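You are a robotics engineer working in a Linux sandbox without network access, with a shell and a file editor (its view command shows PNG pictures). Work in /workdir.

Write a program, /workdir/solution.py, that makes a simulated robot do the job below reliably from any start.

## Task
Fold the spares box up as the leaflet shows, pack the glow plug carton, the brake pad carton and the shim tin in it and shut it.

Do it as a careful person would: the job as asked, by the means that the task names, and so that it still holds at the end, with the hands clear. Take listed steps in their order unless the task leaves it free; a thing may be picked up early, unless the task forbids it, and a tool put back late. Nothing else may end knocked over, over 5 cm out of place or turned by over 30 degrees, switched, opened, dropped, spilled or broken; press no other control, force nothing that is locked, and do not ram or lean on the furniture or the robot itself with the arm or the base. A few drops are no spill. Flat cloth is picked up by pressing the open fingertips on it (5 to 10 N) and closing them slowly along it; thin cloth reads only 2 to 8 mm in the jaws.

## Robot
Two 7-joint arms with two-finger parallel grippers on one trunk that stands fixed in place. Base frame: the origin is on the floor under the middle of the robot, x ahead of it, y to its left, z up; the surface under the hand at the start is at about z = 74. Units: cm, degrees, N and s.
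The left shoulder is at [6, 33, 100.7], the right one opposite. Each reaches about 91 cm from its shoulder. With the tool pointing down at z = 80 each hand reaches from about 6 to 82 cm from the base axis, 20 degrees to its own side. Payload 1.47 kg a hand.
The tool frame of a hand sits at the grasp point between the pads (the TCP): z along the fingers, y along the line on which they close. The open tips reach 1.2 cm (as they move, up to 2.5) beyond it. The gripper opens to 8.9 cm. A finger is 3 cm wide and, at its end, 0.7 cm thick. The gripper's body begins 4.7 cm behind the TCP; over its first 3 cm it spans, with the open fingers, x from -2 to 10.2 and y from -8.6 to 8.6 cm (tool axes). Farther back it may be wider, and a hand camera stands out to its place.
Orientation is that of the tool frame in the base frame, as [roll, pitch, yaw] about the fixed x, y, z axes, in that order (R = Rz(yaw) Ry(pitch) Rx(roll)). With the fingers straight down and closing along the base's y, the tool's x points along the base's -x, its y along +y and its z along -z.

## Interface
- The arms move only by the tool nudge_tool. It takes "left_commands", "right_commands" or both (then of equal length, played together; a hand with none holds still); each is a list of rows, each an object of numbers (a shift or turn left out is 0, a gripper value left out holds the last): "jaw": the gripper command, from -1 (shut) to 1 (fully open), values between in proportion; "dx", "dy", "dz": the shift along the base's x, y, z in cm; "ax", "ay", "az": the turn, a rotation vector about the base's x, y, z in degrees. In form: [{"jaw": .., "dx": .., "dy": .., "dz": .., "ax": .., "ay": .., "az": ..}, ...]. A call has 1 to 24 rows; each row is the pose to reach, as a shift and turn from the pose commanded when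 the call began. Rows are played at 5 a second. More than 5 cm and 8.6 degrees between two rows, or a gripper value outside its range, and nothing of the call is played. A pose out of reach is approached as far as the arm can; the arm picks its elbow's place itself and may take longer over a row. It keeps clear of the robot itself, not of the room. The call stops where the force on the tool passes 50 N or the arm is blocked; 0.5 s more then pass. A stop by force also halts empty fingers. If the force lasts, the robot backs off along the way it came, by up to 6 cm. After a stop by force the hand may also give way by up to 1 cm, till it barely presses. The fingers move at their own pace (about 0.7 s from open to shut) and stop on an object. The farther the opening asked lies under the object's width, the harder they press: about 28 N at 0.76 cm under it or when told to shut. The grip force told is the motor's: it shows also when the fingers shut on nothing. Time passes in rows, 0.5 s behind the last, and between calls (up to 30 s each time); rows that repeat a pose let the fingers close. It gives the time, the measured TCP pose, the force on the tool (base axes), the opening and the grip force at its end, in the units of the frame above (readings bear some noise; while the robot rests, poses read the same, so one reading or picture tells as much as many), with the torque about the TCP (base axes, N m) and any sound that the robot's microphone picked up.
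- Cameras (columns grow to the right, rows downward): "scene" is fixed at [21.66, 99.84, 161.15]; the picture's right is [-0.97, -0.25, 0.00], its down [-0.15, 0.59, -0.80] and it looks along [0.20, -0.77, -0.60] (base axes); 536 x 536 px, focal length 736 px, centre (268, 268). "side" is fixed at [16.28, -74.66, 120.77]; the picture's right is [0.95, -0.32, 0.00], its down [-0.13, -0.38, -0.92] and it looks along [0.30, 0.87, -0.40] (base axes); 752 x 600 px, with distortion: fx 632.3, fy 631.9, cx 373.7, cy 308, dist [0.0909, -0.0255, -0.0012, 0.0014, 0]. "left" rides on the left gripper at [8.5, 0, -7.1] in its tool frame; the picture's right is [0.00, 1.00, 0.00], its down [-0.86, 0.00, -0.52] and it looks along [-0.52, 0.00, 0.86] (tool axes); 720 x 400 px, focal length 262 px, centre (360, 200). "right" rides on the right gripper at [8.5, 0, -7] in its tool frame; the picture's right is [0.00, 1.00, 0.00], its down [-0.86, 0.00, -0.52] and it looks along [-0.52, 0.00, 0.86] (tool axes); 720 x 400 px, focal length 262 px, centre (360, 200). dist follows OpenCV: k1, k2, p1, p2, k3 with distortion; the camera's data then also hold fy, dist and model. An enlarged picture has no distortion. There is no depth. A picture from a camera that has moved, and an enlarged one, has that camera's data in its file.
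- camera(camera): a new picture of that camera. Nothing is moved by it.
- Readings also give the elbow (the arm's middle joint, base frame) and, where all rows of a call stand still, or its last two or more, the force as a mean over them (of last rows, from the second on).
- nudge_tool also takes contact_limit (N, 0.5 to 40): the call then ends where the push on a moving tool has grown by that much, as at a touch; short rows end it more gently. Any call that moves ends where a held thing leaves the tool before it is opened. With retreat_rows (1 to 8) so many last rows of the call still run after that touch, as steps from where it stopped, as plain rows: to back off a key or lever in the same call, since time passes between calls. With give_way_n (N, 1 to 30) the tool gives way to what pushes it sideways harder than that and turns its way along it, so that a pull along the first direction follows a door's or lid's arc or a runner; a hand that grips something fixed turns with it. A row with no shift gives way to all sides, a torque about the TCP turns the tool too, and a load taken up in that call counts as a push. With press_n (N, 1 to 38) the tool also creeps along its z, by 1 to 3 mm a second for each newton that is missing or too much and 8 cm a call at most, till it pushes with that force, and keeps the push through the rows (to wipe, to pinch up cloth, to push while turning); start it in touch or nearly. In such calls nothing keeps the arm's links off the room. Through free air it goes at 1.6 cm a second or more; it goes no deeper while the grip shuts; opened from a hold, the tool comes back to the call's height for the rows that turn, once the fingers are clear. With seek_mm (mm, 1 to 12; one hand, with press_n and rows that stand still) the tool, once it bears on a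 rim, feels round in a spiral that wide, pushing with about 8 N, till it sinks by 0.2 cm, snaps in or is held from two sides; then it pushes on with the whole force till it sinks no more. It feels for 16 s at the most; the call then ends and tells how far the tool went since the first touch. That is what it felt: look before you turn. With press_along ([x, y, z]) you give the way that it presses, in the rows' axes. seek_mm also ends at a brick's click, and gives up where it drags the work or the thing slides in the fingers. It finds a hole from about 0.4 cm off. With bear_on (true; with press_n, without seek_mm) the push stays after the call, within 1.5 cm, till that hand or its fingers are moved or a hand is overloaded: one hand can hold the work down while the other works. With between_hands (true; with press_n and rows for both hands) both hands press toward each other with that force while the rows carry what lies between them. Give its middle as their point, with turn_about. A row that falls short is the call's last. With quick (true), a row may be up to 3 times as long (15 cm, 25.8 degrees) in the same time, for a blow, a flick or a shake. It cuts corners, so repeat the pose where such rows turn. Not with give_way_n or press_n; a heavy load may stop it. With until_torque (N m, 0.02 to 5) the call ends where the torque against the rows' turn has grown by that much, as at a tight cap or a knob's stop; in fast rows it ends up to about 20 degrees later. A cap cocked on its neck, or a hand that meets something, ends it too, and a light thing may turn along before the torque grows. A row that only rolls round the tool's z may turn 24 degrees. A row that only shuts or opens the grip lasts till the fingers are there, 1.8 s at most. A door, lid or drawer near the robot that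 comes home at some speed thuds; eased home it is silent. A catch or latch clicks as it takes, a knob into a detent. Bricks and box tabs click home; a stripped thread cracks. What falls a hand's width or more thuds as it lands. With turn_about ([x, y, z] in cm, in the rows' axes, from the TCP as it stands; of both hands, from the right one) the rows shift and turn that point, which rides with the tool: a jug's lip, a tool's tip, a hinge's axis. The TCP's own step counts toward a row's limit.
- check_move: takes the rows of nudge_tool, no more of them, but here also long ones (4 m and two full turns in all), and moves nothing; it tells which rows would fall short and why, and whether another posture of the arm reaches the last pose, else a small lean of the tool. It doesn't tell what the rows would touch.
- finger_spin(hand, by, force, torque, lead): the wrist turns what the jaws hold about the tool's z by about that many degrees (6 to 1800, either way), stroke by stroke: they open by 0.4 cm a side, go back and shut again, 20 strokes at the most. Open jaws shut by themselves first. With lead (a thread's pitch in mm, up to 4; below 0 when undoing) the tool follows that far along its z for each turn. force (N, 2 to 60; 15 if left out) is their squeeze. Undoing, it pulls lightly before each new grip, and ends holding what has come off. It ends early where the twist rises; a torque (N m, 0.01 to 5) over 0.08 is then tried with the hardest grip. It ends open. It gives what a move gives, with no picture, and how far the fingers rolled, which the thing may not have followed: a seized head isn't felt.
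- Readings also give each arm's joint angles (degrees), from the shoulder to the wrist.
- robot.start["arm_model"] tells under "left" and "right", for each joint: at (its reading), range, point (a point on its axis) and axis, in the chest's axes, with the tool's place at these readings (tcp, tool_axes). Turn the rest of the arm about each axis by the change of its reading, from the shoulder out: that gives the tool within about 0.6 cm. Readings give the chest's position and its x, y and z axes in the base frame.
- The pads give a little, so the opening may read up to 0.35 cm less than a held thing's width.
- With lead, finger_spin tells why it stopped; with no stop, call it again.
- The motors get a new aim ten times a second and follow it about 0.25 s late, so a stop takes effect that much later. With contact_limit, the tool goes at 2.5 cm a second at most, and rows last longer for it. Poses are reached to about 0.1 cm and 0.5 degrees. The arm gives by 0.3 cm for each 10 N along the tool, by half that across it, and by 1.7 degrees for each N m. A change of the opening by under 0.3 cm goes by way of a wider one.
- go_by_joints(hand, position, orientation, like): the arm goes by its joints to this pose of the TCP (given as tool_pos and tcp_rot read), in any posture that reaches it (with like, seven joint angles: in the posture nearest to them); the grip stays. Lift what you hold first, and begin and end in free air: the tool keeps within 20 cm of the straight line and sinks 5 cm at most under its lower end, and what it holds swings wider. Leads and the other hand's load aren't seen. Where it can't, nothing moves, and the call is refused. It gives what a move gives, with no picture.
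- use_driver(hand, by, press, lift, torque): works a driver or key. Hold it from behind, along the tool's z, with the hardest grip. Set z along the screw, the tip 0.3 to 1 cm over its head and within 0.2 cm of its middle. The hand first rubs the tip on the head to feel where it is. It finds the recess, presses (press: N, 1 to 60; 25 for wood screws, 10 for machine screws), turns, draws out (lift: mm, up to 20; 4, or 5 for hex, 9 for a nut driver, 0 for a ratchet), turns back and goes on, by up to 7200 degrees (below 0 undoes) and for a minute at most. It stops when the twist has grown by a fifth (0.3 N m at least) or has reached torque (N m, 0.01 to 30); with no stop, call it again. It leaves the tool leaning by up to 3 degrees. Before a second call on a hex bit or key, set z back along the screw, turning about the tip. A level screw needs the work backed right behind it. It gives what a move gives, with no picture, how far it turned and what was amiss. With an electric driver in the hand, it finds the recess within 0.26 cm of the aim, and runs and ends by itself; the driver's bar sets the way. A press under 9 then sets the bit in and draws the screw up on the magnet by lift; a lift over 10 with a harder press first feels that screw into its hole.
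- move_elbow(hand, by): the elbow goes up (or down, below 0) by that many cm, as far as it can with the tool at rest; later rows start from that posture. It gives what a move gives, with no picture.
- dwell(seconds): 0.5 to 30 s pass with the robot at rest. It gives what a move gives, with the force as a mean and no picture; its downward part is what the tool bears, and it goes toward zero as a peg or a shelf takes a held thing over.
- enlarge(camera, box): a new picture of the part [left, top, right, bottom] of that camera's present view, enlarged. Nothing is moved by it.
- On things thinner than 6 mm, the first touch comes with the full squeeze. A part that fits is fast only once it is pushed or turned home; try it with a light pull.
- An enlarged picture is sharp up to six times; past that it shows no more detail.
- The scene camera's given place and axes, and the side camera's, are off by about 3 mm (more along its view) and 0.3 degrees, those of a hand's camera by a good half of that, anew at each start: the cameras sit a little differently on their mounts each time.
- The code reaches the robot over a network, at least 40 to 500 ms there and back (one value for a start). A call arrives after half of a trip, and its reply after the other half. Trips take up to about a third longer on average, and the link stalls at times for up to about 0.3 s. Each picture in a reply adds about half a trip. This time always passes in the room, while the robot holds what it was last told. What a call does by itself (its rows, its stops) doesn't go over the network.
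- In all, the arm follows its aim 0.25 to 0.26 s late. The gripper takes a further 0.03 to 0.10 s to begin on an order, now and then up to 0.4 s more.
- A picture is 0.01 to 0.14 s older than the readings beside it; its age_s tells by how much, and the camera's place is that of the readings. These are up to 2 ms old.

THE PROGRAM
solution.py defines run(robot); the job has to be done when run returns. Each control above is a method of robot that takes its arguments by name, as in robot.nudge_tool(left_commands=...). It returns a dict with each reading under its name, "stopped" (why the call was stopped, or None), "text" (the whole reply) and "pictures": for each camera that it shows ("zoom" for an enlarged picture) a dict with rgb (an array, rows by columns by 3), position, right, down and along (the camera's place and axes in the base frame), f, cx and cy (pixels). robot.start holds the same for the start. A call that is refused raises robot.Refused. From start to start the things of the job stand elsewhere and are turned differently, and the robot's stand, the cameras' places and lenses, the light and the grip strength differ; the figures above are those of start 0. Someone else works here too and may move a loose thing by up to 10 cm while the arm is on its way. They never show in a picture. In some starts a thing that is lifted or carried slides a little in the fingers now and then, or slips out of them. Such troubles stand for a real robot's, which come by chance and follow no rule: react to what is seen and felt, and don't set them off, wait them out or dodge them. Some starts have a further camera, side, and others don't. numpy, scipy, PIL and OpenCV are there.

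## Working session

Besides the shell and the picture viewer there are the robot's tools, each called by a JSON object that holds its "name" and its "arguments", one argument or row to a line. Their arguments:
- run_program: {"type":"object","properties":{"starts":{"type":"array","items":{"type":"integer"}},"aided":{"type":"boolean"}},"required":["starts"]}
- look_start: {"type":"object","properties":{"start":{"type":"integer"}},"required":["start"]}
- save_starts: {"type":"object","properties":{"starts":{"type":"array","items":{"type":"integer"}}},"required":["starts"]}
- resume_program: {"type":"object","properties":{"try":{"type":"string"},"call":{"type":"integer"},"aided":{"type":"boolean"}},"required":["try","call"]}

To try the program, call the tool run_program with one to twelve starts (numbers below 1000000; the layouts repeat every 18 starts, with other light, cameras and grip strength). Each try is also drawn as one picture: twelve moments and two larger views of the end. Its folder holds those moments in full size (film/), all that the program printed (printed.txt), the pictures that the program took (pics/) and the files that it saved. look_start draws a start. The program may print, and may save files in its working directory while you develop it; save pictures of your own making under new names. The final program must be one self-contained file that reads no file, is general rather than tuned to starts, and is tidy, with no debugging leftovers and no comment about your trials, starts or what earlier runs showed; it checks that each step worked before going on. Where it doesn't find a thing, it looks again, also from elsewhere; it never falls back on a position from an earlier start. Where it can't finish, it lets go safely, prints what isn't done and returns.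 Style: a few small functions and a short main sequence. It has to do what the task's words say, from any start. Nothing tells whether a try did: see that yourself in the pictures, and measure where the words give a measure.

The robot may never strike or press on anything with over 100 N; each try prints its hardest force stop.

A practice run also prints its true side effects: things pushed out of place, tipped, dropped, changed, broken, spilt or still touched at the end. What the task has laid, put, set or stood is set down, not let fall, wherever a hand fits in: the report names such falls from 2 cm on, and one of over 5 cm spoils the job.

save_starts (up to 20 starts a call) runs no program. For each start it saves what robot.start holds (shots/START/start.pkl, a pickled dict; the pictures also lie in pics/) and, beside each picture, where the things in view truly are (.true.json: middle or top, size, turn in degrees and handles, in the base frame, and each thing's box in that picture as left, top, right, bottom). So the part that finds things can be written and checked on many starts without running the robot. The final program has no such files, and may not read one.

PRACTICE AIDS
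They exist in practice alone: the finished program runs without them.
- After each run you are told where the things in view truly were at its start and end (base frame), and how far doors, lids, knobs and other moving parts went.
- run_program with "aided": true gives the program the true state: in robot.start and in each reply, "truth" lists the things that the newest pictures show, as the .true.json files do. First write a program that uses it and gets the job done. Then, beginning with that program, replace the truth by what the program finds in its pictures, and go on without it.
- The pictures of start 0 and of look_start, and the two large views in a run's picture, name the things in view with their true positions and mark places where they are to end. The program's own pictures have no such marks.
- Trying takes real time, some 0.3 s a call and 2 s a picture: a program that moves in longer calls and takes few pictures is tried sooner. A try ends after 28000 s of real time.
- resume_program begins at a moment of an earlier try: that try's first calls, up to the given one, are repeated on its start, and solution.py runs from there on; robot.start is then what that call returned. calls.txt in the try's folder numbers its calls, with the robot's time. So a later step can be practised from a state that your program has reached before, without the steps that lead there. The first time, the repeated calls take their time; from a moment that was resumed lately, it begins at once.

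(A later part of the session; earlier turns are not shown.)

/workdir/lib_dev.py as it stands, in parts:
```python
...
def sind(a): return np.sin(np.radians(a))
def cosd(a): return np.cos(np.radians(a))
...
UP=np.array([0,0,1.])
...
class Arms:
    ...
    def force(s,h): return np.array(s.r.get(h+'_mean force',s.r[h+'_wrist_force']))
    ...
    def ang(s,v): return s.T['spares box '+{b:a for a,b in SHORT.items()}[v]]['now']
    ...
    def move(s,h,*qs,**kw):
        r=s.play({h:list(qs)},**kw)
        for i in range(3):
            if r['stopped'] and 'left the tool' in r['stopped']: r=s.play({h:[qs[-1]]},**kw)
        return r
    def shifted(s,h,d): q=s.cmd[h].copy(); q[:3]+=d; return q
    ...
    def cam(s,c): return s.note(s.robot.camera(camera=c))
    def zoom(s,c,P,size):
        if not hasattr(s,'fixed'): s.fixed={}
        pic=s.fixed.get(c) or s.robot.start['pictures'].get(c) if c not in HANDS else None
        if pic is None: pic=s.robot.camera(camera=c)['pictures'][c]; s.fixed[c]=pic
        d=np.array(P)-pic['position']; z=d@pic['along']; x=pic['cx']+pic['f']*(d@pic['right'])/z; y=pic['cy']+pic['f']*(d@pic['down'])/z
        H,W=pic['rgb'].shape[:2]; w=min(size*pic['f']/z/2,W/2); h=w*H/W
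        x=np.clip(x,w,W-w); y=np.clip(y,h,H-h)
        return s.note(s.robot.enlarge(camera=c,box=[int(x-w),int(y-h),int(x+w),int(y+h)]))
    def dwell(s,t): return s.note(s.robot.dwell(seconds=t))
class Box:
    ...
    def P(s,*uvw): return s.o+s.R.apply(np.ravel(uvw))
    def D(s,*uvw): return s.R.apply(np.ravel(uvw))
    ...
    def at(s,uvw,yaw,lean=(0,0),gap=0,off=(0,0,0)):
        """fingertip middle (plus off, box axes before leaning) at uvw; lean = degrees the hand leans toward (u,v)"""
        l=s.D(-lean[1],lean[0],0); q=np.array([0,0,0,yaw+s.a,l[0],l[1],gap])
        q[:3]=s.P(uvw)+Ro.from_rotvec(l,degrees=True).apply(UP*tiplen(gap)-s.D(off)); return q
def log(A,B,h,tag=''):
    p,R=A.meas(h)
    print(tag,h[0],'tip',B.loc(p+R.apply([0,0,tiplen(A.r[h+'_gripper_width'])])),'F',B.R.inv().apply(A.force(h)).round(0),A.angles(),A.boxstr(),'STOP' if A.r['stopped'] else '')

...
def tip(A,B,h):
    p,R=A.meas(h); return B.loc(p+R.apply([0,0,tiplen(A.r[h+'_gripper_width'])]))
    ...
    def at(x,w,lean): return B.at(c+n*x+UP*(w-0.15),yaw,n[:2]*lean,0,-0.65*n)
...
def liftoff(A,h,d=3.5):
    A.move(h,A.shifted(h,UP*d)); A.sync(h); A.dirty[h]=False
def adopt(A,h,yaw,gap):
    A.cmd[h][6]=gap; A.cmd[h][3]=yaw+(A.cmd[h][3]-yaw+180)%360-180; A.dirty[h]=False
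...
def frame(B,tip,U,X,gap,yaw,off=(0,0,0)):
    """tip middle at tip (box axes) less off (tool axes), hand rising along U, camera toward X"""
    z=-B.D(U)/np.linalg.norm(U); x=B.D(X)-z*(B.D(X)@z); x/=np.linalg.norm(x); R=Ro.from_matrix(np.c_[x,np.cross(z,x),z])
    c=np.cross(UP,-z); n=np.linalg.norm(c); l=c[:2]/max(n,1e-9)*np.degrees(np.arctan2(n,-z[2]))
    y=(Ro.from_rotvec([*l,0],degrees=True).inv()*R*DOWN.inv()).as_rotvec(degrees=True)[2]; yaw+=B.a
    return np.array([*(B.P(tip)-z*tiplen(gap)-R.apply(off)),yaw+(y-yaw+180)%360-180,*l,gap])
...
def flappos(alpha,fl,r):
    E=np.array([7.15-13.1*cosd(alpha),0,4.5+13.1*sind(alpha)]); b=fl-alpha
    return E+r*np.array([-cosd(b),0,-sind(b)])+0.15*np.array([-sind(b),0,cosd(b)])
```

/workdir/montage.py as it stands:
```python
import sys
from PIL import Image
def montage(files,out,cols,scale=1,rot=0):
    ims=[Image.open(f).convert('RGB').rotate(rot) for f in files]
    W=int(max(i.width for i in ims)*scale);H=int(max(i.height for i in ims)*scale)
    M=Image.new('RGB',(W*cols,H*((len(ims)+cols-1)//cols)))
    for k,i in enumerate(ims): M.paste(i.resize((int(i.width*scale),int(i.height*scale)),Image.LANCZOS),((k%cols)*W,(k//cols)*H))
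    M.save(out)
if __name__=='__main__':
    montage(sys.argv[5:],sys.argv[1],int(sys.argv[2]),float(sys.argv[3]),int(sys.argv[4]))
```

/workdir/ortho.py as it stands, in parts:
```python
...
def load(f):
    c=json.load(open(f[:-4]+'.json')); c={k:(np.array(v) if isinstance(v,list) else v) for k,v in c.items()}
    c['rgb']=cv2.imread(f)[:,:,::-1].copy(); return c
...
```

View /workdir/tmp/m.png

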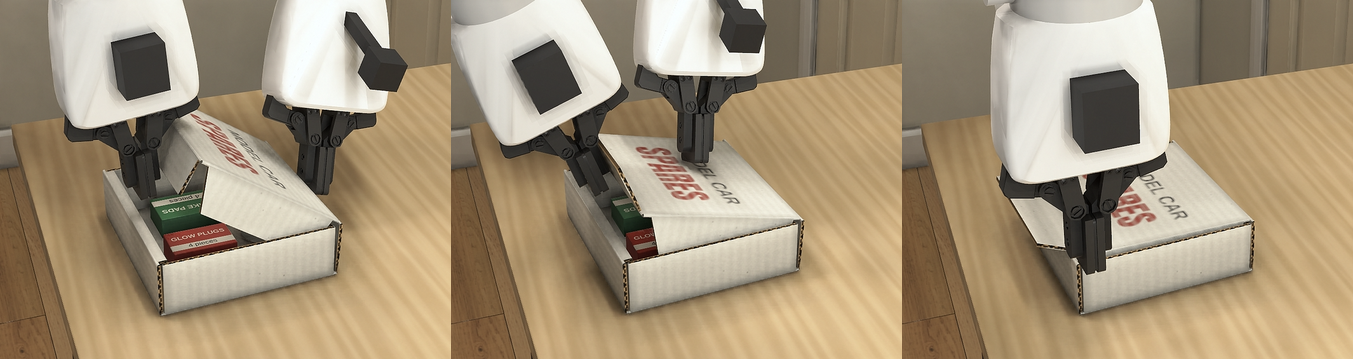

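```bash
cd /workdir && cat >> lib_dev.py <<'EOF'
def flapgrip(B,h,alpha,fl,r,lean=40,gap=2.7,back=0):
    U=np.array([-sind(lean),0,cosd(lean)]); Y=np.array([cosd(lean),0,sind(lean)])
    return frame(B,flappos(alpha,fl,r)+Y*gap/2+U*back,U,[0,-SIDE[h],0],gap,SIDE[h]*90)
EOF
cat > exp.py <<'EOF'

def run(robot):
    A=Arms(robot); A.cam('left'); A.cam('side'); B=Box(A)
    adopt(A,'left',94,0); adopt(A,'right',-86,0); h='right'; o='left'
    def lg(t=''):
        A.cam('side'); log(A,B,h,t+' '+str(tip(A,B,o))+str(B.R.inv().apply(A.force(o)).round(0)))
    A.move(h,A.shifted(h,B.D(-3,0,0.5)),A.shifted(h,B.D(-6,0,3)),step=1); lg('off')
    al=28
    A.move(h,flapgrip(B,h,al,40,2.3,back=2.5)); lg('pre')
    A.move(h,*[flapgrip(B,h,al,f,2.3) for f in (40,60,80,95,110)],step=0.5); lg('in')
    A.zoom('side',B.P(0,0,6),36)
    for al,r in ((22,2.2),(17,2.1),(14,2.1),(11.5,2.1)):
        q=flapgrip(B,h,al,110,r); A.move(h,q,q,step=0.4); lg(f'al {al}')
    A.zoom('side',B.P(0,0,6),36)
    A.move(h,flapgrip(B,h,11.5,110,2.1,back=5)); lg('off')
    A.move(o,A.shifted(o,B.D(1.5,0,0)),A.shifted(o,B.D(1.5,0,6)),B.at((6,18,14),90))
    A.move(h,B.at((-4.5,0,10),-90)); A.move(h,B.at((-4.5,0,4),-90),contact_limit=12,step=0.4); lg('press'); liftoff(A,h,8); A.dwell(20); lg('end')
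    A.zoom('side',B.P(0,0,6),36)
EOF
cat lib_dev.py exp.py > solution.py
```

```text
(no output)
```

{"name": "resume_program", "arguments": {
  "try": "039_start0",
  "call": 267,
  "aided": true
}}

```text
start 0: the program ran to its end; ended at 469 s after 30 calls; force stops 0; side effects: none; picture: runs/041_start0/film.png
truly, at the start (base frame, cm): spares box middle [42.0, -3.0, 74.1], turned -86.0 degrees; glow plug carton middle [30.9, 18.3, 74.9], turned -6.0 degrees; spares box inside top [42.2, -3.0, 74.3], turned -86.0 degrees; brake pad carton middle [39.6, 17.0, 74.9], turned -138.0 degrees; shim tin middle [38.9, -19.8, 74.9], turned -121.0 degrees; spares box right side middle [42.7, -12.8, 74.1], turned to 0.0 degrees (shut 90.0, open 0.0); spares box right back ear middle [52.0, -12.1, 74.1], turned to 0.0 degrees (shut 90.0, open 0.0); spares box right front ear middle [33.2, -13.4, 74.1], turned to -0.0 degrees (shut 90.0, open 0.0); spares box back wall middle [51.3, -2.4, 74.1], turned to -0.0 degrees (shut 90.0, open 0.0); spares box front wall middle [32.7, -3.7, 74.1], turned to -0.0 degrees (shut 90.0, open 0.0); spares box wall top middle [30.3, -3.8, 74.1], turned to -0.0 degrees (shut 90.0, open 0.0); spares box right lid wing middle [61.0, -10.5, 74.1], turned to 0.0 degrees (shut 90.0, open 0.0); spares box inner wall middle [27.8, -4.0, 74.1], turned to 0.0 degrees (shut 90.0, open 0.0); spares box lid middle [60.1, -1.8, 74.1], turned to 0.0 degrees (shut 90.0, open 0.0); spares box left side middle [41.4, 6.8, 74.1], turned to 0.0 degrees (shut 90.0, open 0.0); spares box left back ear middle [50.6, 7.4, 74.1], turned to 0.0 degrees (shut 90.0, open 0.0)
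truly, at the end (base frame, cm): spares box middle [37.0, -3.9, 74.1], turned -87.0 degrees; glow plug carton middle [35.0, -5.7, 75.2], turned 2.0 degrees; spares box inside top [37.2, -3.9, 74.3], turned -87.0 degrees; spares box lid flap middle [29.3, -4.3, 78.7], turned to 6.0 degrees (shut 90.0, open 0.0); spares box wall top middle [30.1, -4.2, 78.5], turned to 88.6 degrees (shut 90.0, open 0.0); spares box lid middle [37.6, -3.8, 78.6], turned to 90.6 degrees (shut 90.0, open 0.0); spares box inner wall middle [30.5, -4.2, 76.3], turned to 90.4 degrees (shut 90.0, open 0.0); spares box front wall middle [29.8, -4.3, 76.3], turned to 89.3 degrees (shut 90.0, open 0.0); spares box left front ear middle [29.9, 0.7, 76.3], turned to 89.5 degrees (shut 90.0, open 0.0); spares box right front ear middle [30.4, -9.2, 76.3], turned to 89.5 degrees (shut 90.0, open 0.0); spares box left lid wing middle [36.9, 3.4, 77.0], turned to 87.2 degrees (shut 90.0, open 0.0); spares box right lid wing middle [37.7, -11.1, 77.0], turned to 87.2 degrees (shut 90.0, open 0.0); spares box left side middle [36.6, 3.8, 76.3], turned to 89.0 degrees (shut 90.0, open 0.0); spares box right side middle [37.4, -11.5, 76.3], turned to 89.1 degrees (shut 90.0, open 0.0); spares box back wall middle [44.2, -3.5, 76.3], turned to 87.7 degrees (shut 90.0, open 0.0); spares box left back ear middle [43.5, 1.7, 76.3], turned to 89.8 degrees (shut 90.0, open 0.0)
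truly, parts that move: spares box right side turns from 90 (shut) to 0 (open) degrees: 0 at the start, 0 to 89.1 on the way, 89.1 at the end; spares box right back ear turns from 90 (shut) to 0 (open) degrees: 0 at the start, 0 to 89.9 on the way, 89 at the end; spares box right front ear turns from 90 (shut) to 0 (open) degrees: -0 at the start, -0 to 89.5 on the way, 89.5 at the end; spares box back wall turns from 90 (shut) to 0 (open) degrees: -0 at the start, -0 to 87.9 on the way, 87.7 at the end; spares box front wall turns from 90 (shut) to 0 (open) degrees: -0 at the start, -0 to 89.3 on the way, 89.3 at the end; spares box wall top turns from 90 (shut) to 0 (open) degrees: -0 at the start, -0 to 88.6 on the way, 88.6 at the end; spares box right lid wing turns from 90 (shut) to 0 (open) degrees: 0 at the start, 0 to 87.2 on the way, 87.2 at the end; spares box inner wall turns from 90 (shut) to 0 (open) degrees: 0 at the start, 0 to 90.4 on the way, 90.4 at the end
off [8.58 0.07 2.92][ 0. -0. -0.] r tip [-11.85  -0.26   9.33] F [ 1. -0.  1.] LF=90 RF=90 LB=90 RB=90 FW=89 WT=89 IW=90 BW=86 LID=60 LW=86 FL=54 box 36.7,-3.7 -87 
pre [8.57 0.06 2.92][-1.  0.  1.] r tip [-7.19  0.05 13.03] F [ 0. -0. -1.] LS=89 RW=87 box 36.7,-3.7 -87 
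in [9.76 0.58 2.95][17.  0. -6.] r tip [-4.51  0.41  9.51] F [-19.  -2.  12.] BW=83 LID=68 FL=70 box 37.6,-3.1 -87 
al 22 [9.91 0.68 2.95][20.  1. -8.] r tip [-4.9   0.44  8.13] F [-20.  -1.   7.] LID=73 FL=65 box 37.9,-3.1 -86 
al 17 [8.88 0.19 2.95][ 6.  1. -2.] r tip [-4.44  0.15  7.11] F [-4. -0.  3.] LID=71 FL=100 box 36.9,-3.5 -87 
al 14 [8.83 0.18 2.95][ 4.  0. -2.] r tip [-4.59  0.14  6.43] F [-3. -1.  2.] BW=85 LID=73 box 36.9,-3.5 -87 
al 11.5 [8.79 0.17 2.96][ 2. -0. -1.] r tip [-4.58  0.12  5.96] F [-5. -0.  2.] LID=74 box 36.9,-3.5 -87 
SHORT right stopped in row 2 (right hand): the held thing left the tool; the commanded pose is now the []
off [8.46 0.02 2.89][-0. -0. -1.] r tip [-7.67 -0.09  9.85] F [ 0. -0.  0.] LID=72 FL=57 box 36.4,-3.9 -87 
press [ 5.99 17.86 13.97][-0.  1. -1.] r tip [-4.41 -0.08  4.85] F [ 0. -1.  2.] RS=89 BW=88 LID=91 FL=-2 box 37.0,-3.9 -87 STOP
end [ 5.99 17.86 13.97][ 0. -0. -0.] r tip [-4.65 -0.11 12.82] F [ 0. -0.  0.] FL=6 box 37.0,-3.9 -87
```

```bash
cd /workdir && ls runs/041_start0/pics/*zoom.png runs/041_start0/pics/*side.png; python3 montage.py tmp/m.png 3 0.8 0 $(ls runs/041_start0/pics/*zoom.png | tail -3)
```

```text
runs/041_start0/pics/317_zoom.png
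runs/041_start0/pics/319_side.png
runs/041_start0/pics/321_side.png
runs/041_start0/pics/323_side.png
runs/041_start0/pics/325_side.png
runs/041_start0/pics/326_side.png
runs/041_start0/pics/327_zoom.png
runs/041_start0/pics/329_side.png
runs/041_start0/pics/331_side.png
runs/041_start0/pics/333_side.png
runs/041_start0/pics/335_side.png
runs/041_start0/pics/336_zoom.png
runs/041_start0/pics/339_side.png
runs/041_start0/pics/344_side.png
runs/041_start0/pics/347_side.png
runs/041_start0/pics/348_zoom.png
```

View /workdir/tmp/m.png

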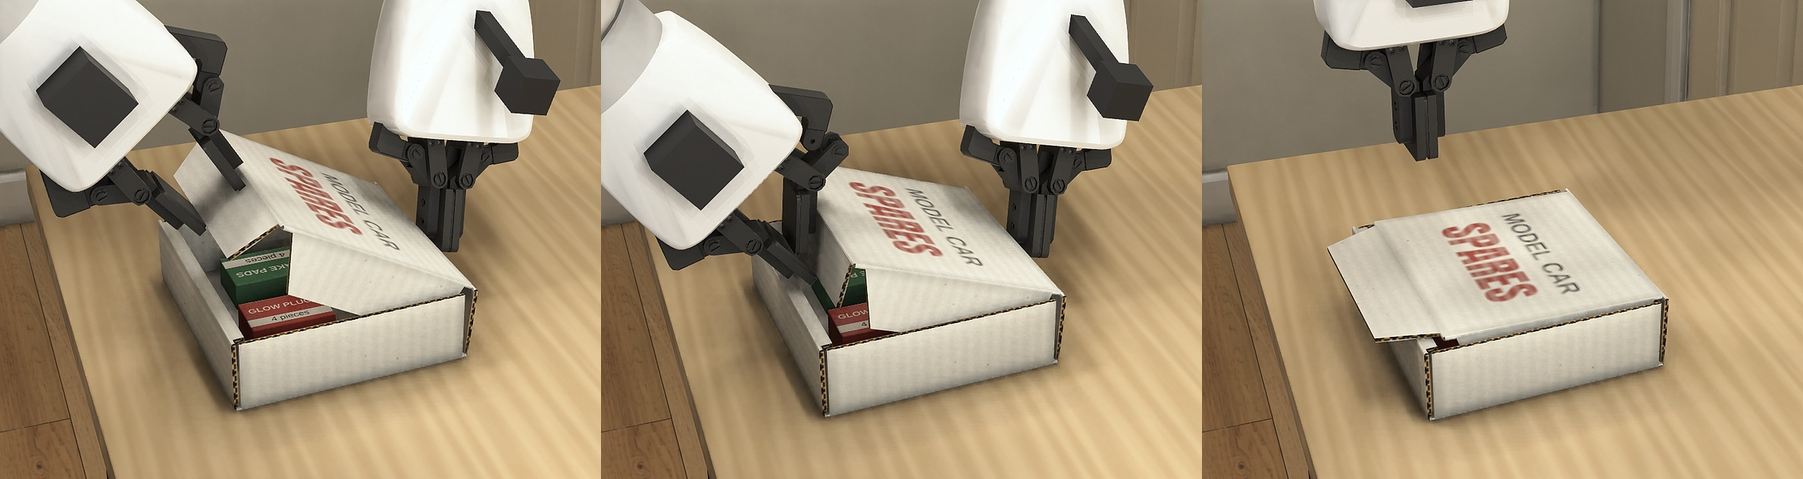

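```bash
cd /workdir && cat > exp.py <<'EOF'

def run(robot):
    A=Arms(robot); A.cam('left'); A.cam('side'); B=Box(A)
    adopt(A,'left',94,0); adopt(A,'right',-86,0); h='right'; o='left'
    def lg(t=''):
        A.cam('side'); log(A,B,h,t+' '+str(tip(A,B,o))+str(B.R.inv().apply(A.force(o)).round(0)))
    def go(*qs,**kw):
        A.move(h,*qs,**kw)
    A.move(h,A.shifted(h,B.D(-3,0,0.5)),A.shifted(h,B.D(-6,0,3)),step=1); lg('off')
    B=Box(A)
    A.move(o,B.at((7.6,0,2.2),90,(0,20),0,(-0.65,0,0))); lg('back')
    al=180-A.ang('BW')-A.ang('LID'); print(al)
    go(flapgrip(B,h,al,40,2.3,back=2.5,gap=4.7)); lg('pre')
    go(*[flapgrip(B,h,al,f,2.3,gap=4.7) for f in (40,60,80,100)],step=0.5); lg('in')
    go(*[flapgrip(B,h,al-2,100,2.3,gap=g) for g in (4,3.3,2.7,2.7)],step=0.5); lg('close')
    A.zoom('side',B.P(0,0,6),36)
    for al,r in ((26,2.2),(22,2.2),(17,2.1),(14,2.1),(11.5,2.1)):
        q=flapgrip(B,h,al,110,r); go(q,q,step=0.4); lg(f'al {al}')
    A.zoom('side',B.P(0,0,6),36)
    go(flapgrip(B,h,11.5,110,2.1,back=5)); lg('off')
    A.move(o,A.shifted(o,B.D(1.5,0,0)),A.shifted(o,B.D(1.5,0,6)),B.at((6,18,14),90))
    if A.ang('FL')>80:
        A.move(h,B.at((-4.5,0,10),-90)); A.move(h,B.at((-4.5,0,4),-90),contact_limit=12,step=0.4); lg('press'); liftoff(A,h,8); A.dwell(20); lg('end')
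    A.zoom('side',B.P(0,0,6),36)
EOF
cat lib_dev.py exp.py > solution.py
```

```text
(no output)
```

{"name": "resume_program", "arguments": {
  "try": "039_start0",
  "call": 267,
  "aided": true
}}

```text
start 0: the program ran to its end; ended at 445 s after 30 calls; force stops 0; side effects: none; picture: runs/042_start0/film.png
truly, at the start (base frame, cm): spares box middle [42.0, -3.0, 74.1], turned -86.0 degrees; glow plug carton middle [30.9, 18.3, 74.9], turned -6.0 degrees; spares box inside top [42.2, -3.0, 74.3], turned -86.0 degrees; brake pad carton middle [39.6, 17.0, 74.9], turned -138.0 degrees; shim tin middle [38.9, -19.8, 74.9], turned -121.0 degrees; spares box right side middle [42.7, -12.8, 74.1], turned to 0.0 degrees (shut 90.0, open 0.0); spares box right back ear middle [52.0, -12.1, 74.1], turned to 0.0 degrees (shut 90.0, open 0.0); spares box right front ear middle [33.2, -13.4, 74.1], turned to -0.0 degrees (shut 90.0, open 0.0); spares box back wall middle [51.3, -2.4, 74.1], turned to -0.0 degrees (shut 90.0, open 0.0); spares box front wall middle [32.7, -3.7, 74.1], turned to -0.0 degrees (shut 90.0, open 0.0); spares box wall top middle [30.3, -3.8, 74.1], turned to -0.0 degrees (shut 90.0, open 0.0); spares box right lid wing middle [61.0, -10.5, 74.1], turned to 0.0 degrees (shut 90.0, open 0.0); spares box inner wall middle [27.8, -4.0, 74.1], turned to 0.0 degrees (shut 90.0, open 0.0); spares box lid middle [60.1, -1.8, 74.1], turned to 0.0 degrees (shut 90.0, open 0.0); spares box left side middle [41.4, 6.8, 74.1], turned to 0.0 degrees (shut 90.0, open 0.0); spares box left back ear middle [50.6, 7.4, 74.1], turned to 0.0 degrees (shut 90.0, open 0.0)
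truly, at the end (base frame, cm): spares box middle [36.0, -4.1, 74.1], turned -87.0 degrees; glow plug carton middle [34.2, -5.9, 75.2], turned 2.0 degrees; brake pad carton middle [34.7, -0.3, 75.2], turned -177.0 degrees; spares box lid flap middle [29.5, -4.5, 80.8], turned to 67.8 degrees (shut 90.0, open 0.0); spares box wall top middle [29.2, -4.5, 78.5], turned to 88.6 degrees (shut 90.0, open 0.0); spares box front wall middle [28.8, -4.5, 76.3], turned to 89.3 degrees (shut 90.0, open 0.0); spares box inner wall middle [29.5, -4.5, 76.3], turned to 90.4 degrees (shut 90.0, open 0.0); spares box left front ear middle [28.9, 0.5, 76.3], turned to 89.5 degrees (shut 90.0, open 0.0); spares box right front ear middle [29.4, -9.5, 76.3], turned to 89.5 degrees (shut 90.0, open 0.0); spares box lid middle [37.0, -4.1, 80.3], turned to 76.4 degrees (shut 90.0, open 0.0); spares box left lid wing middle [35.8, 3.2, 78.8], turned to 86.8 degrees (shut 90.0, open 0.0); spares box right lid wing middle [36.6, -11.4, 78.8], turned to 86.9 degrees (shut 90.0, open 0.0); spares box left side middle [35.6, 3.6, 76.3], turned to 89.0 degrees (shut 90.0, open 0.0); spares box right side middle [36.4, -11.8, 76.3], turned to 89.1 degrees (shut 90.0, open 0.0); spares box back wall middle [43.3, -3.7, 76.3], turned to 87.4 degrees (shut 90.0, open 0.0); spares box left back ear middle [42.5, 1.5, 76.3], turned to 89.6 degrees (shut 90.0, open 0.0)
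truly, parts that move: spares box right side turns from 90 (shut) to 0 (open) degrees: 0 at the start, 0 to 89.3 on the way, 89.1 at the end; spares box right back ear turns from 90 (shut) to 0 (open) degrees: 0 at the start, 0 to 89.9 on the way, 89.7 at the end; spares box right front ear turns from 90 (shut) to 0 (open) degrees: -0 at the start, -0 to 89.5 on the way, 89.5 at the end; spares box back wall turns from 90 (shut) to 0 (open) degrees: -0 at the start, -0 to 87.9 on the way, 87.4 at the end; spares box front wall turns from 90 (shut) to 0 (open) degrees: -0 at the start, -0 to 89.3 on the way, 89.3 at the end; spares box wall top turns from 90 (shut) to 0 (open) degrees: -0 at the start, -0 to 88.6 on the way, 88.6 at the end; spares box right lid wing turns from 90 (shut) to 0 (open) degrees: 0 at the start, 0 to 87 on the way, 86.9 at the end; spares box inner wall turns from 90 (shut) to 0 (open) degrees: 0 at the start, 0 to 90.4 on the way, 90.4 at the end
off [8.58 0.07 2.92][ 0. -0. -0.] r tip [-11.88  -0.28   9.32] F [ 1. -0.  1.] LF=90 RF=90 LB=90 RB=90 FW=89 WT=89 IW=90 BW=86 LID=60 LW=86 FL=54 box 36.7,-3.7 -87 
back [8.27 0.04 2.19][-0. -0.  0.] r tip [-11.76  -0.27   9.32] F [ 0.  0. -0.] LS=89 box 36.0,-3.8 -87 
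34.49999999999999
pre [8.28 0.01 2.17][-1.  1. -0.] r tip [-5.66  0.18 15.27] F [-1. -0. -0.] RS=89 RW=87 box 36.0,-3.8 -87 
in [8.41 0.05 2.15][ 3.  0. -1.] r tip [-3.08  0.14 11.32] F [-4. -0.  3.] LID=63 FL=105 box 36.2,-3.7 -87 
close [8.43 0.06 2.16][ 3. -1. -1.] r tip [-3.9  -0.   10.32] F [-3.  0.  3.] FL=107 box 36.2,-3.8 -86 
al 26 [8.36 0.05 2.15][ 3. -0.  0.] r tip [-3.97  0.07  8.99] F [-3.  1.  4.] LID=65 FL=115 box 36.2,-3.8 -86 
al 22 [8.27 0.04 2.16][1. 1. 1.] r tip [-4.28  0.07  8.11] F [-3.  0.  2.] BW=88 LID=69 box 36.2,-3.8 -86 
al 17 [8.31 0.02 2.16][ 2. -1. -1.] r tip [-4.47  0.04  7.14] F [-3.  1.  3.] LID=74 box 36.2,-3.8 -86 
al 14 [8.31 0.03 2.16][ 2. -0. -0.] r tip [-4.52  0.07  6.43] F [-4. -2.  3.] LID=77 box 36.3,-3.8 -86 
al 11.5 [8.35 0.01 2.14][ 3. -1.  0.] r tip [-4.56  0.06  5.93] F [-4.  0.  3.] LID=80 box 36.3,-3.8 -86 
SHORT right stopped in row 2 (right hand): the held thing left the tool; the commanded pose is now the []
off [ 8.17 -0.08  2.08][-0. -0.  1.] r tip [-7.52 -0.21  9.69] F [-0. -0.  1.] LID=76 FL=68 box 36.0,-4.1 -87
```

```bash
cd /workdir; python3 montage.py tmp/m.png 3 0.8 0 $(ls runs/042_start0/pics/*zoom.png | tail -3)
```

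```text
(no output)
```

View /workdir/tmp/m.png

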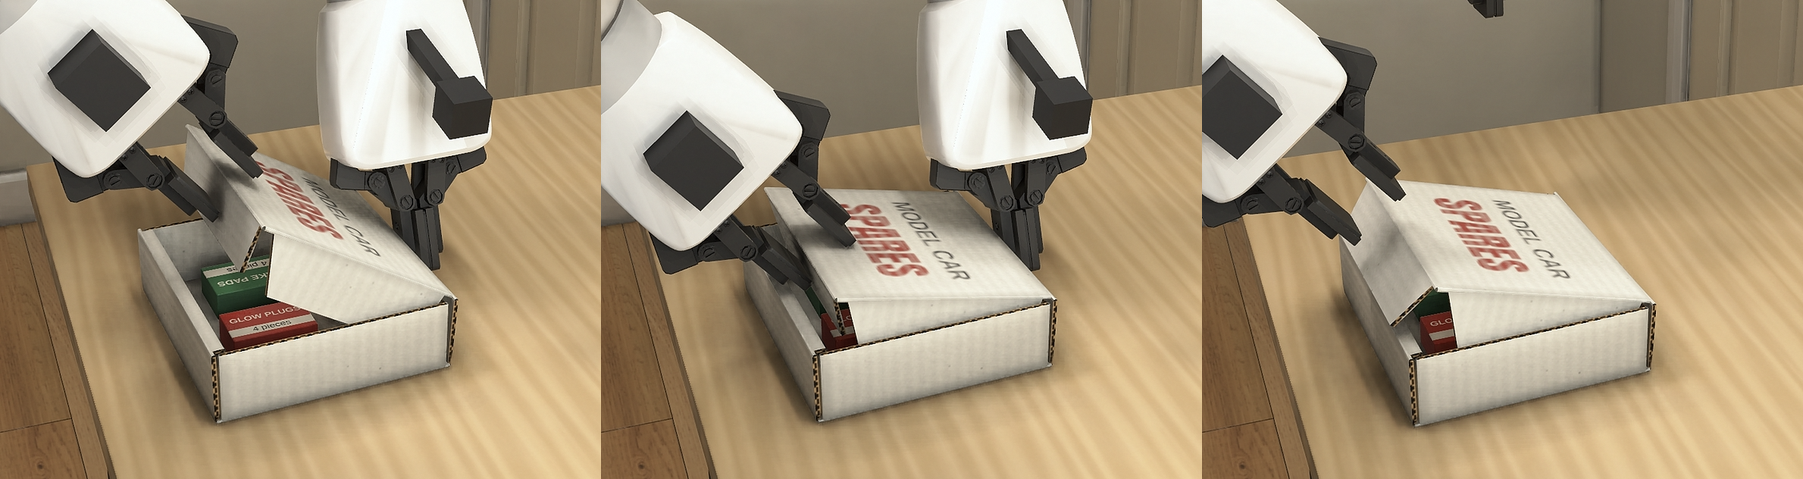

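```bash
cd /workdir && cat >> lib_dev.py <<'EOF'
def lidpress(B,h,alpha,lean,gap=2.7,s=10.9,back=0):
    U=np.array([-sind(lean),0,cosd(lean)]); Y=np.array([cosd(lean),0,sind(lean)])
    p=np.array([7.15-s*cosd(alpha),0,4.62+s*sind(alpha)])
    return frame(B,p-Y*gap/2+UP*back,U,[0,-SIDE[h],0],gap,SIDE[h]*90)
EOF
cat > exp.py <<'EOF'

def run(robot):
    A=Arms(robot); A.cam('left'); A.cam('side'); B=Box(A)
    adopt(A,'left',94,0); adopt(A,'right',-86,2.7); h='right'; o='left'
    def lg(t=''):
        A.cam('side'); log(A,B,h,t+' '+str(tip(A,B,o))+str(B.R.inv().apply(A.force(o)).round(0)))
    def go(*qs,**kw):
        A.move(h,*qs,**kw)
    for al,l in ((11,38),(8.5,28),(5.5,18),(3.5,11)):
        q=lidpress(B,h,al,l); go(q,q,step=0.4); lg(f'al {al}')
    A.zoom('side',B.P(0,0,6),36)
    go(lidpress(B,h,3.5,11,back=5)); lg('off')
    A.move(o,A.shifted(o,B.D(1.5,0,0)),A.shifted(o,B.D(1.5,0,6)),B.at((6,18,14),90))
    A.zoom('side',B.P(0,0,6),36)
    if A.ang('FL')>80:
        A.move(h,B.at((-4.5,0,10),-90)); A.move(h,B.at((-4.5,0,4),-90),contact_limit=12,step=0.4); lg('press'); liftoff(A,h,8); A.dwell(20); lg('end')
    A.zoom('side',B.P(0,0,6),36)
EOF
cat lib_dev.py exp.py > solution.py; tail -12 runs/042_start0/calls.txt
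```

```text
286 437.9 s nudge_tool
287 438.0 s camera
288 439.3 s nudge_tool
289 439.4 s camera
290 440.6 s nudge_tool
291 440.7 s camera
292 440.9 s enlarge
293 442.0 s nudge_tool
294 442.9 s nudge_tool
295 443.0 s camera
296 445.3 s nudge_tool
297 445.4 s enlarge
```

{"name": "resume_program", "arguments": {
  "try": "042_start0",
  "call": 291,
  "aided": true
}}

```text
start 0: the program ran to its end; ended at 478 s after 23 calls; force stops 0; side effects: none; picture: runs/043_start0/film.png
truly, at the start (base frame, cm): spares box middle [42.0, -3.0, 74.1], turned -86.0 degrees; glow plug carton middle [30.9, 18.3, 74.9], turned -6.0 degrees; spares box inside top [42.2, -3.0, 74.3], turned -86.0 degrees; brake pad carton middle [39.6, 17.0, 74.9], turned -138.0 degrees; shim tin middle [38.9, -19.8, 74.9], turned -121.0 degrees; spares box right side middle [42.7, -12.8, 74.1], turned to 0.0 degrees (shut 90.0, open 0.0); spares box right back ear middle [52.0, -12.1, 74.1], turned to 0.0 degrees (shut 90.0, open 0.0); spares box right front ear middle [33.2, -13.4, 74.1], turned to -0.0 degrees (shut 90.0, open 0.0); spares box back wall middle [51.3, -2.4, 74.1], turned to -0.0 degrees (shut 90.0, open 0.0); spares box front wall middle [32.7, -3.7, 74.1], turned to -0.0 degrees (shut 90.0, open 0.0); spares box wall top middle [30.3, -3.8, 74.1], turned to -0.0 degrees (shut 90.0, open 0.0); spares box right lid wing middle [61.0, -10.5, 74.1], turned to 0.0 degrees (shut 90.0, open 0.0); spares box inner wall middle [27.8, -4.0, 74.1], turned to 0.0 degrees (shut 90.0, open 0.0); spares box lid middle [60.1, -1.8, 74.1], turned to 0.0 degrees (shut 90.0, open 0.0); spares box left side middle [41.4, 6.8, 74.1], turned to 0.0 degrees (shut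 90.0, open 0.0); spares box left back ear middle [50.6, 7.4, 74.1], turned to 0.0 degrees (shut 90.0, open 0.0)
truly, at the end (base frame, cm): spares box middle [36.3, -3.9, 74.1], turned -86.0 degrees; spares box inside top [36.5, -3.9, 74.3], turned -86.0 degrees; spares box wall top middle [29.5, -4.4, 78.5], turned to 88.6 degrees (shut 90.0, open 0.0); spares box lid middle [36.9, -3.9, 78.1], turned to 93.5 degrees (shut 90.0, open 0.0); spares box inner wall middle [29.9, -4.4, 76.3], turned to 90.4 degrees (shut 90.0, open 0.0); spares box front wall middle [29.2, -4.4, 76.3], turned to 89.3 degrees (shut 90.0, open 0.0); spares box lid flap middle [30.3, -4.4, 76.1], turned to 86.5 degrees (shut 90.0, open 0.0); spares box left front ear middle [29.2, 0.5, 76.3], turned to 89.5 degrees (shut 90.0, open 0.0); spares box right front ear middle [29.8, -9.3, 76.3], turned to 89.5 degrees (shut 90.0, open 0.0); spares box left lid wing middle [36.2, 3.3, 76.5], turned to 87.4 degrees (shut 90.0, open 0.0); spares box right lid wing middle [37.2, -11.2, 76.5], turned to 87.4 degrees (shut 90.0, open 0.0); spares box left side middle [35.8, 3.7, 76.3], turned to 89.4 degrees (shut 90.0, open 0.0); spares box right side middle [36.8, -11.6, 76.3], turned to 89.4 degrees (shut 90.0, open 0.0); spares box back wall middle [43.5, -3.5, 76.3], turned to 89.2 degrees (shut 90.0, open 0.0); spares box left back ear middle [42.8, 1.7, 76.3], turned to 89.6 degrees (shut 90.0, open 0.0); spares box right back ear middle [43.5, -8.7, 76.3], turned to 89.7 degrees (shut 90.0, open 0.0)
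truly, parts that move: spares box right side turns from 90 (shut) to 0 (open) degrees: 0 at the start, 0 to 89.4 on the way, 89.4 at the end; spares box right back ear turns from 90 (shut) to 0 (open) degrees: 0 at the start, 0 to 89.9 on the way, 89.7 at the end; spares box right front ear turns from 90 (shut) to 0 (open) degrees: -0 at the start, -0 to 89.5 on the way, 89.5 at the end; spares box back wall turns from 90 (shut) to 0 (open) degrees: -0 at the start, -0 to 89.2 on the way, 89.2 at the end; spares box front wall turns from 90 (shut) to 0 (open) degrees: -0 at the start, -0 to 89.3 on the way, 89.3 at the end; spares box wall top turns from 90 (shut) to 0 (open) degrees: -0 at the start, -0 to 88.6 on the way, 88.6 at the end; spares box right lid wing turns from 90 (shut) to 0 (open) degrees: 0 at the start, 0 to 87.4 on the way, 87.4 at the end; spares box inner wall turns from 90 (shut) to 0 (open) degrees: 0 at the start, 0 to 90.4 on the way, 90.4 at the end
al 11 [ 8.67 -0.07  2.14][0. 0. 1.] r tip [-4.49  0.02  5.84] F [-1.  2.  0.] LS=89 RS=89 LF=90 LB=90 RB=90 FW=89 WT=89 IW=90 BW=89 LID=80 LW=87 RW=87 FL=111 box 36.2,-3.9 -86 
al 8.5 [ 8.71 -0.07  2.15][ 0. -0.  0.] r tip [-4.7  -0.    5.54] F [ 1. -0.  2.] RF=90 LID=82 FL=100 box 36.3,-4.0 -86 
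al 5.5 [ 8.75 -0.05  2.15][ 2.  0. -1.] r tip [-4.82  0.01  5.21] F [-2. -1.  5.] LID=85 FL=93 box 36.4,-3.9 -86 
SHORT right stopped in row 2 (right hand): the held thing left the tool; the commanded pose is now the []
al 3.5 [ 8.73 -0.07  2.14][-0. -1. -0.] r tip [-5.08  0.01  5.05] F [-1. -0.  1.] LID=87 box 36.3,-3.9 -86 
off [ 8.75 -0.05  2.15][-1.  0. -1.] r tip [-5.26  0.05  9.9 ] F [ 0.  0. -0.]  box 36.3,-3.9 -86 
press [ 5.93 17.9  13.86][-1. -0. -0.] r tip [-4.41 -0.06  4.04] F [-1. -0.  3.] LID=93 FL=87 box 36.3,-3.9 -86 
end [ 5.94 17.89 13.86][ 0. -0.  0.] r tip [-4.43 -0.04 11.89] F [-0. -0.  0.]  box 36.3,-3.9 -86
```

```bash
cd /workdir; python3 montage.py tmp/m.png 3 0.8 0 $(ls runs/043_start0/pics/*zoom.png | tail -3)
```

```text
(no output)
```

View /workdir/tmp/m.png

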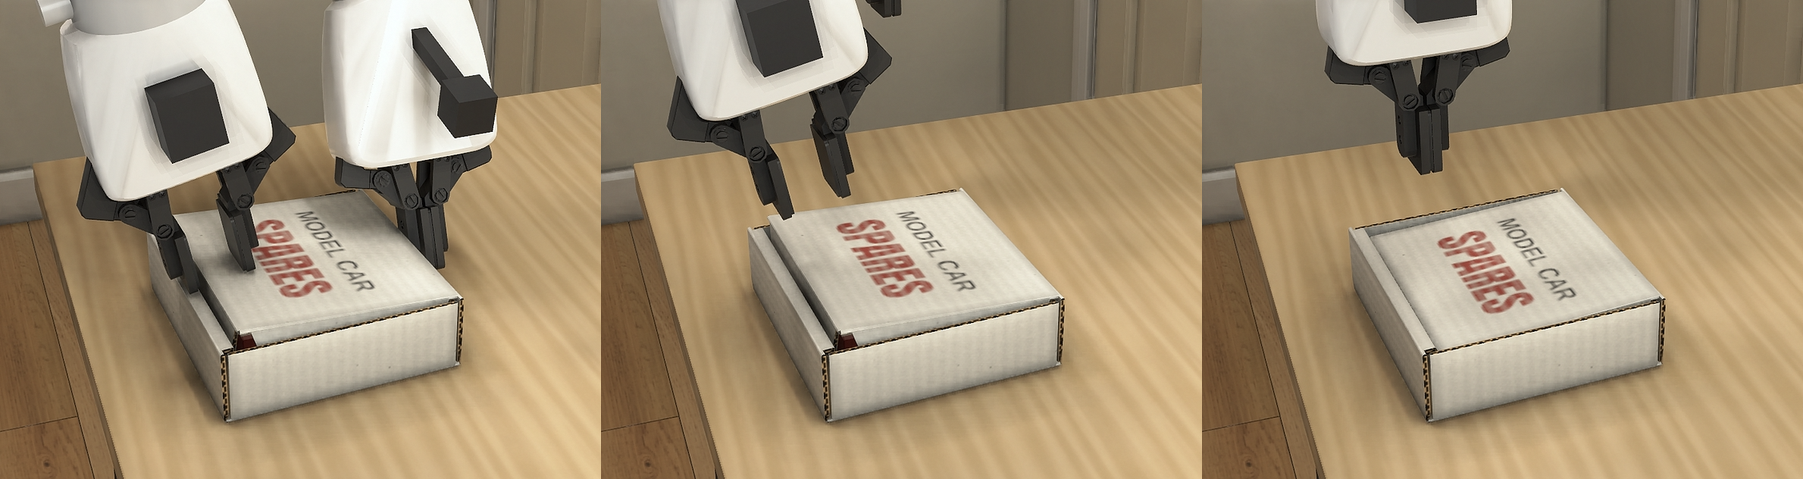

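```bash
cd /workdir
cat > tmp/lay.py <<'EOF'
import json,glob,numpy as np,pickle
for s in range(18):
    T={}
    for f in glob.glob(f'shots/{s}/pics/*.true.json'):
        d=json.load(open(f))
        d=d if isinstance(d,list) else d.get('things',d)
        for t in d: T[t['name']]=t
    st=pickle.load(open(f'shots/{s}/start.pkl','rb'))
    b=T['spares box']; a=b['yaw']+90; o=np.array(b['centre'][:2]); R=np.array([[np.cos(np.radians(a)),np.sin(np.radians(a))],[-np.sin(np.radians(a)),np.cos(np.radians(a))]])
    out=f"{s:2d} box {o} {a:4.0f} z{b['centre'][2]} |"
    for n in ('glow plug carton','brake pad carton','shim tin'):
        if n in T: p=np.array(T[n]['centre'][:2]); out+=f" {n[:4]} {p} uv{(R@(p-o)).round(0)}"
    print(out,list(st['pictures']),np.round(st['left_tool_pos']),np.round(st['right_tool_pos']))
print([k for k in st]); print(st['arm_model']['left'])
print(set(T))
EOF
python3 tmp/lay.py
```

```text
 0 box [42. -3.]    4 z74.1 | glow [30.9 18.3] uv[-10.  22.] brak [39.6 17. ] uv[-1. 20.] shim [ 38.9 -19.8] uv[ -4. -17.] ['scene', 'right', 'left', 'side'] [ 46.  28. 101.] [ 44. -15. 100.]
 1 box [35.6 21.8]  -31 z74.1 | glow [38.7 -4.2] uv[ 16. -21.] brak [53.1 30.3] uv[11. 16.] shim [ 38.2 -12.8] uv[ 20. -28.] ['scene', 'right', 'left', 'side'] [ 40.  36. 107.] [ 46.  -5. 105.]
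 2 box [43.9 -8. ]  -20 z74.1 | glow [38.7 12.2] uv[-12.  17.] brak [49.2 12.3] uv[-2. 21.] shim [ 43.5 -26.2] uv[  6. -17.] ['scene', 'right', 'left', 'side'] [60. 23. 98.] [ 42. -19. 101.]
 3 box [45.  -7.3]    8 z74.1 | glow [36.4 11.9] uv[-6. 20.] brak [54.  11.3] uv[12. 17.] shim [ 41.3 -29.1] uv[ -7. -21.] ['scene', 'right', 'left', 'side'] [ 45.  10. 102.] [ 41. -21. 107.]
 4 box [49.6  3. ]   18 z74.1 | glow [32.8 17.9] uv[-11.  19.] brak [44.6 21.1] uv[ 1. 19.] shim [ 38.3 -28.7] uv[-21. -27.] ['scene', 'right', 'left', 'side'] [ 43.  18. 104.] [ 43. -18. 108.]
 5 box [36.6 -3.4]    2 z74.1 | glow [25.4 14.5] uv[-11.  18.] brak [39.3 14.4] uv[ 3. 18.] shim [ 32.3 -27.6] uv[ -5. -24.] ['scene', 'right', 'left', 'side'] [50. 20. 99.] [ 59. -27.  98.]
 6 box [40.1  2.1]  -23 z74.1 | glow [46.2 20.2] uv[-1. 19.] brak [39.7 20.4] uv[-8. 17.] shim [ 36.1 -19.6] uv[  5. -22.] ['scene', 'right', 'left', 'side'] [ 43.  27. 102.] [ 44. -13. 106.]
 7 box [42.6 -8.4]  -16 z74.1 | glow [41.4 12.8] uv[-7. 20.] brak [24.2 13.1] uv[-24.  16.] shim [ 43.2 -28.2] uv[  6. -19.] ['scene', 'right', 'left', 'side'] [ 38.  11. 107.] [ 40. -23. 108.]
 8 box [43.7 -0.2]  -32 z74.1 | glow [36.6 19.8] uv[-17.  13.] brak [53.  16.1] uv[-1. 19.] shim [ 32.6 -19.6] uv[  1. -22.] ['scene', 'right', 'left', 'side'] [ 41.  21. 103.] [ 44. -15. 101.]
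 9 box [44.1 -1.6]  -17 z74.1 | glow [36.7 16.4] uv[-12.  15.] brak [25.  17.3] uv[-24.  12.] shim [ 45.2 -19.7] uv[  6. -17.] ['scene', 'right', 'left', 'side'] [ 42.  19. 101.] [ 42. -19. 108.]
10 box [56.  -3.8]   35 z74.1 | glow [38.5  7.5] uv[-8. 19.] brak [57.1 17.7] uv[13. 17.] shim [ 63.3 -23.8] uv[ -5. -21.] ['scene', 'right', 'left', 'side'] [ 42.  19. 107.] [ 42. -20. 108.]
11 box [35.7 14. ]   -6 z74.1 | glow [31.9 30.1] uv[-5. 16.] brak [56.6 28.6] uv[19. 17.] shim [ 41.3 -12. ] uv[  8. -25.] ['scene', 'right', 'left', 'side'] [ 48.  41. 101.] [51. -0. 99.]
12 box [37.6  3.3]  -31 z74.1 | glow [28.  22.4] uv[-18.  11.] brak [45.5 21.5] uv[-3. 20.] shim [ 35.3 -18.1] uv[  9. -20.] ['scene', 'right', 'left', 'side'] [ 46.  26. 101.] [ 37. -12. 107.]
13 box [45.2 -3. ]   30 z74.1 | glow [41.8 18.2] uv[ 8. 20.] brak [56.2 20.7] uv[21. 15.] shim [ 44.5 -24.3] uv[-11. -18.] ['scene', 'right', 'left', 'side'] [45. 23. 98.] [ 43. -16. 107.]
14 box [40.5  1.7]   16 z74.1 | glow [55.  20.3] uv[19. 14.] brak [29.  19.8] uv[-6. 21.] shim [ 36.2 -22.4] uv[-11. -22.] ['scene', 'right', 'left', 'side'] [ 48.  23. 100.] [ 45. -12. 104.]
15 box [42.2 -8.3]    2 z74.1 | glow [28.6  8.2] uv[-13.  17.] brak [39.1 10.6] uv[-2. 19.] shim [ 38.6 -27. ] uv[ -4. -19.] ['scene', 'right', 'left', 'side'] [ 38.   9. 108.] [ 39. -26. 108.]
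16 box [48.9 -8.7]    1 z74.1 | glow [35.3  8.7] uv[-13.  18.] brak [64.9  8. ] uv[16. 16.] shim [ 47.4 -27.4] uv[ -2. -19.] ['scene', 'right', 'left', 'side'] [ 46.   8. 103.] [ 49. -24.  98.]
17 box [53.9 -4.4]   47 z74.1 | glow [39.6 10.8] uv[ 1. 21.] brak [45.8 17.5] uv[10. 21.] shim [ 79.5 -11.9] uv[ 12. -24.] ['scene', 'right', 'left', 'side'] [ 47.  26. 102.] [ 59. -29.  99.]
['stopped', 'text', 'time_s', 'left_tool_pos', 'left_tcp_rot', 'left_wrist_force', 'left_torque', 'left_gripper_width', 'left_gripper_force', 'left_joint angles', 'left_elbow', 'right_tool_pos', 'right_tcp_rot', 'right_wrist_force', 'right_torque', 'right_gripper_width', 'right_gripper_force', 'right_joint angles', 'right_elbow', 'chest position', 'chest axes', 'pictures', 'arm_model']
{'at': [92.77, -38.54, -64.32, 118.61, -34.53, 82.1, -140.23], 'range': [[-175.0, 175.0], [-116.0, 118.0], [-175.0, 175.0], [-3.0, 181.0], [-175.0, 175.0], [-95.0, 178.0], [-175.0, 175.0]], 'point': [[6.0, 33.0, 0.0], [6.0, 33.0, 0.0], [6.88, 51.24, 22.92], [11.52, 49.23, 24.33], [41.09, 30.35, 25.95], [41.09, 30.35, 25.95], [46.93, 25.49, 16.25]], 'axis': [[0.0, 0.0, -1.0], [0.9988, -0.0483, 0.0], [-0.0301, -0.6224, -0.7821], [0.4669, 0.6831, -0.5615], [-0.7614, 0.6335, 0.1375], [0.6396, 0.7687, -0.0001], [0.0, 0.0, 1.0]], 'slides': [False, False, False, False, False, False, False], 'tcp': [46.93, 25.49, 1.27], 'tool_axes': [[-1.0, -0.0001, 0.0], [-0.0001, 1.0, 0.0], [0.0, 0.0, -1.0]]}
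{'spares box back wall', 'brake pad carton', 'spares box inner wall', 'spares box lid', 'spares box wall top', 'spares box left side', 'spares box left back ear', 'spares box inside', 'spares box right front ear', 'glow plug carton', 'spares box front wall', 'spares box right back ear', 'shim tin', 'spares box', 'spares box right side', 'spares box left lid wing'}
```

{"name": "save_starts", "arguments": {
  "starts": [18,19,28,35,53]
}}

```text
shots/18: start.pkl, pics/000_scene.true.json, pics/000_right.true.json, pics/000_left.true.json, pics/000_side.true.json
shots/19: start.pkl, pics/000_scene.true.json, pics/000_right.true.json, pics/000_left.true.json, pics/000_side.true.json
shots/28: start.pkl, pics/000_scene.true.json, pics/000_right.true.json, pics/000_left.true.json, pics/000_side.true.json
shots/35: start.pkl, pics/000_scene.true.json, pics/000_right.true.json, pics/000_left.true.json, pics/000_side.true.json
shots/53: start.pkl, pics/000_scene.true.json, pics/000_right.true.json, pics/000_left.true.json, pics/000_side.true.json
```

```bash
cd /workdir && sed -i 's/for s in range(18):/import sys\nfor s in map(int,sys.argv[1:]):/; s/^print(\[k.*//; s/^print(set.*//' tmp/lay.py && python3 tmp/lay.py 0 18 1 19 10 28 17 35 53; python3 montage.py tmp/m.png 6 0.55 0 $(for s in 0 1 2 3 4 5 6 7 8 9 10 11 12 13 14 15 16 17; do ls shots/$s/pics/*scene.png; done)
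```

```text
 0 box [42. -3.]    4 z74.1 | glow [30.9 18.3] uv[-10.  22.] brak [39.6 17. ] uv[-1. 20.] shim [ 38.9 -19.8] uv[ -4. -17.] ['scene', 'right', 'left', 'side'] [ 46.  28. 101.] [ 44. -15. 100.]
18 box [42. -3.]    4 z74.1 | glow [30.9 18.3] uv[-10.  22.] brak [39.6 17. ] uv[-1. 20.] shim [ 38.9 -19.8] uv[ -4. -17.] ['scene', 'right', 'left', 'side'] [ 50.  30. 100.] [ 43. -18. 101.]
 1 box [35.6 21.8]  -31 z74.1 | glow [38.7 -4.2] uv[ 16. -21.] brak [53.1 30.3] uv[11. 16.] shim [ 38.2 -12.8] uv[ 20. -28.] ['scene', 'right', 'left', 'side'] [ 40.  36. 107.] [ 46.  -5. 105.]
19 box [35.6 21.8]  -31 z74.1 | glow [38.7 -4.2] uv[ 16. -21.] brak [53.1 30.3] uv[11. 16.] shim [ 38.2 -12.8] uv[ 20. -28.] ['scene', 'right', 'left', 'side'] [ 43.  32. 100.] [ 46.  -2. 101.]
10 box [56.  -3.8]   35 z74.1 | glow [38.5  7.5] uv[-8. 19.] brak [57.1 17.7] uv[13. 17.] shim [ 63.3 -23.8] uv[ -5. -21.] ['scene', 'right', 'left', 'side'] [ 42.  19. 107.] [ 42. -20. 108.]
28 box [56.  -3.8]   35 z74.1 | glow [38.5  7.5] uv[-8. 19.] brak [57.1 17.7] uv[13. 17.] shim [ 63.3 -23.8] uv[ -5. -21.] ['scene', 'right', 'left', 'side'] [ 44.  15. 103.] [ 41. -22. 103.]
17 box [53.9 -4.4]   47 z74.1 | glow [39.6 10.8] uv[ 1. 21.] brak [45.8 17.5] uv[10. 21.] shim [ 79.5 -11.9] uv[ 12. -24.] ['scene', 'right', 'left', 'side'] [ 47.  26. 102.] [ 59. -29.  99.]
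35 box [53.9 -4.4]   47 z74.1 | glow [39.6 10.8] uv[ 1. 21.] brak [45.8 17.5] uv[10. 21.] shim [ 79.5 -11.9] uv[ 12. -24.] ['scene', 'right', 'left', 'side'] [ 42.  20. 108.] [ 37. -13. 108.]
53 box [53.9 -4.4]   47 z74.1 | glow [39.6 10.8] uv[ 1. 21.] brak [45.8 17.5] uv[10. 21.] shim [ 79.5 -11.9] uv[ 12. -24.] ['scene', 'right', 'left', 'side'] [ 43.  18. 102.] [ 42. -20. 102.]
```

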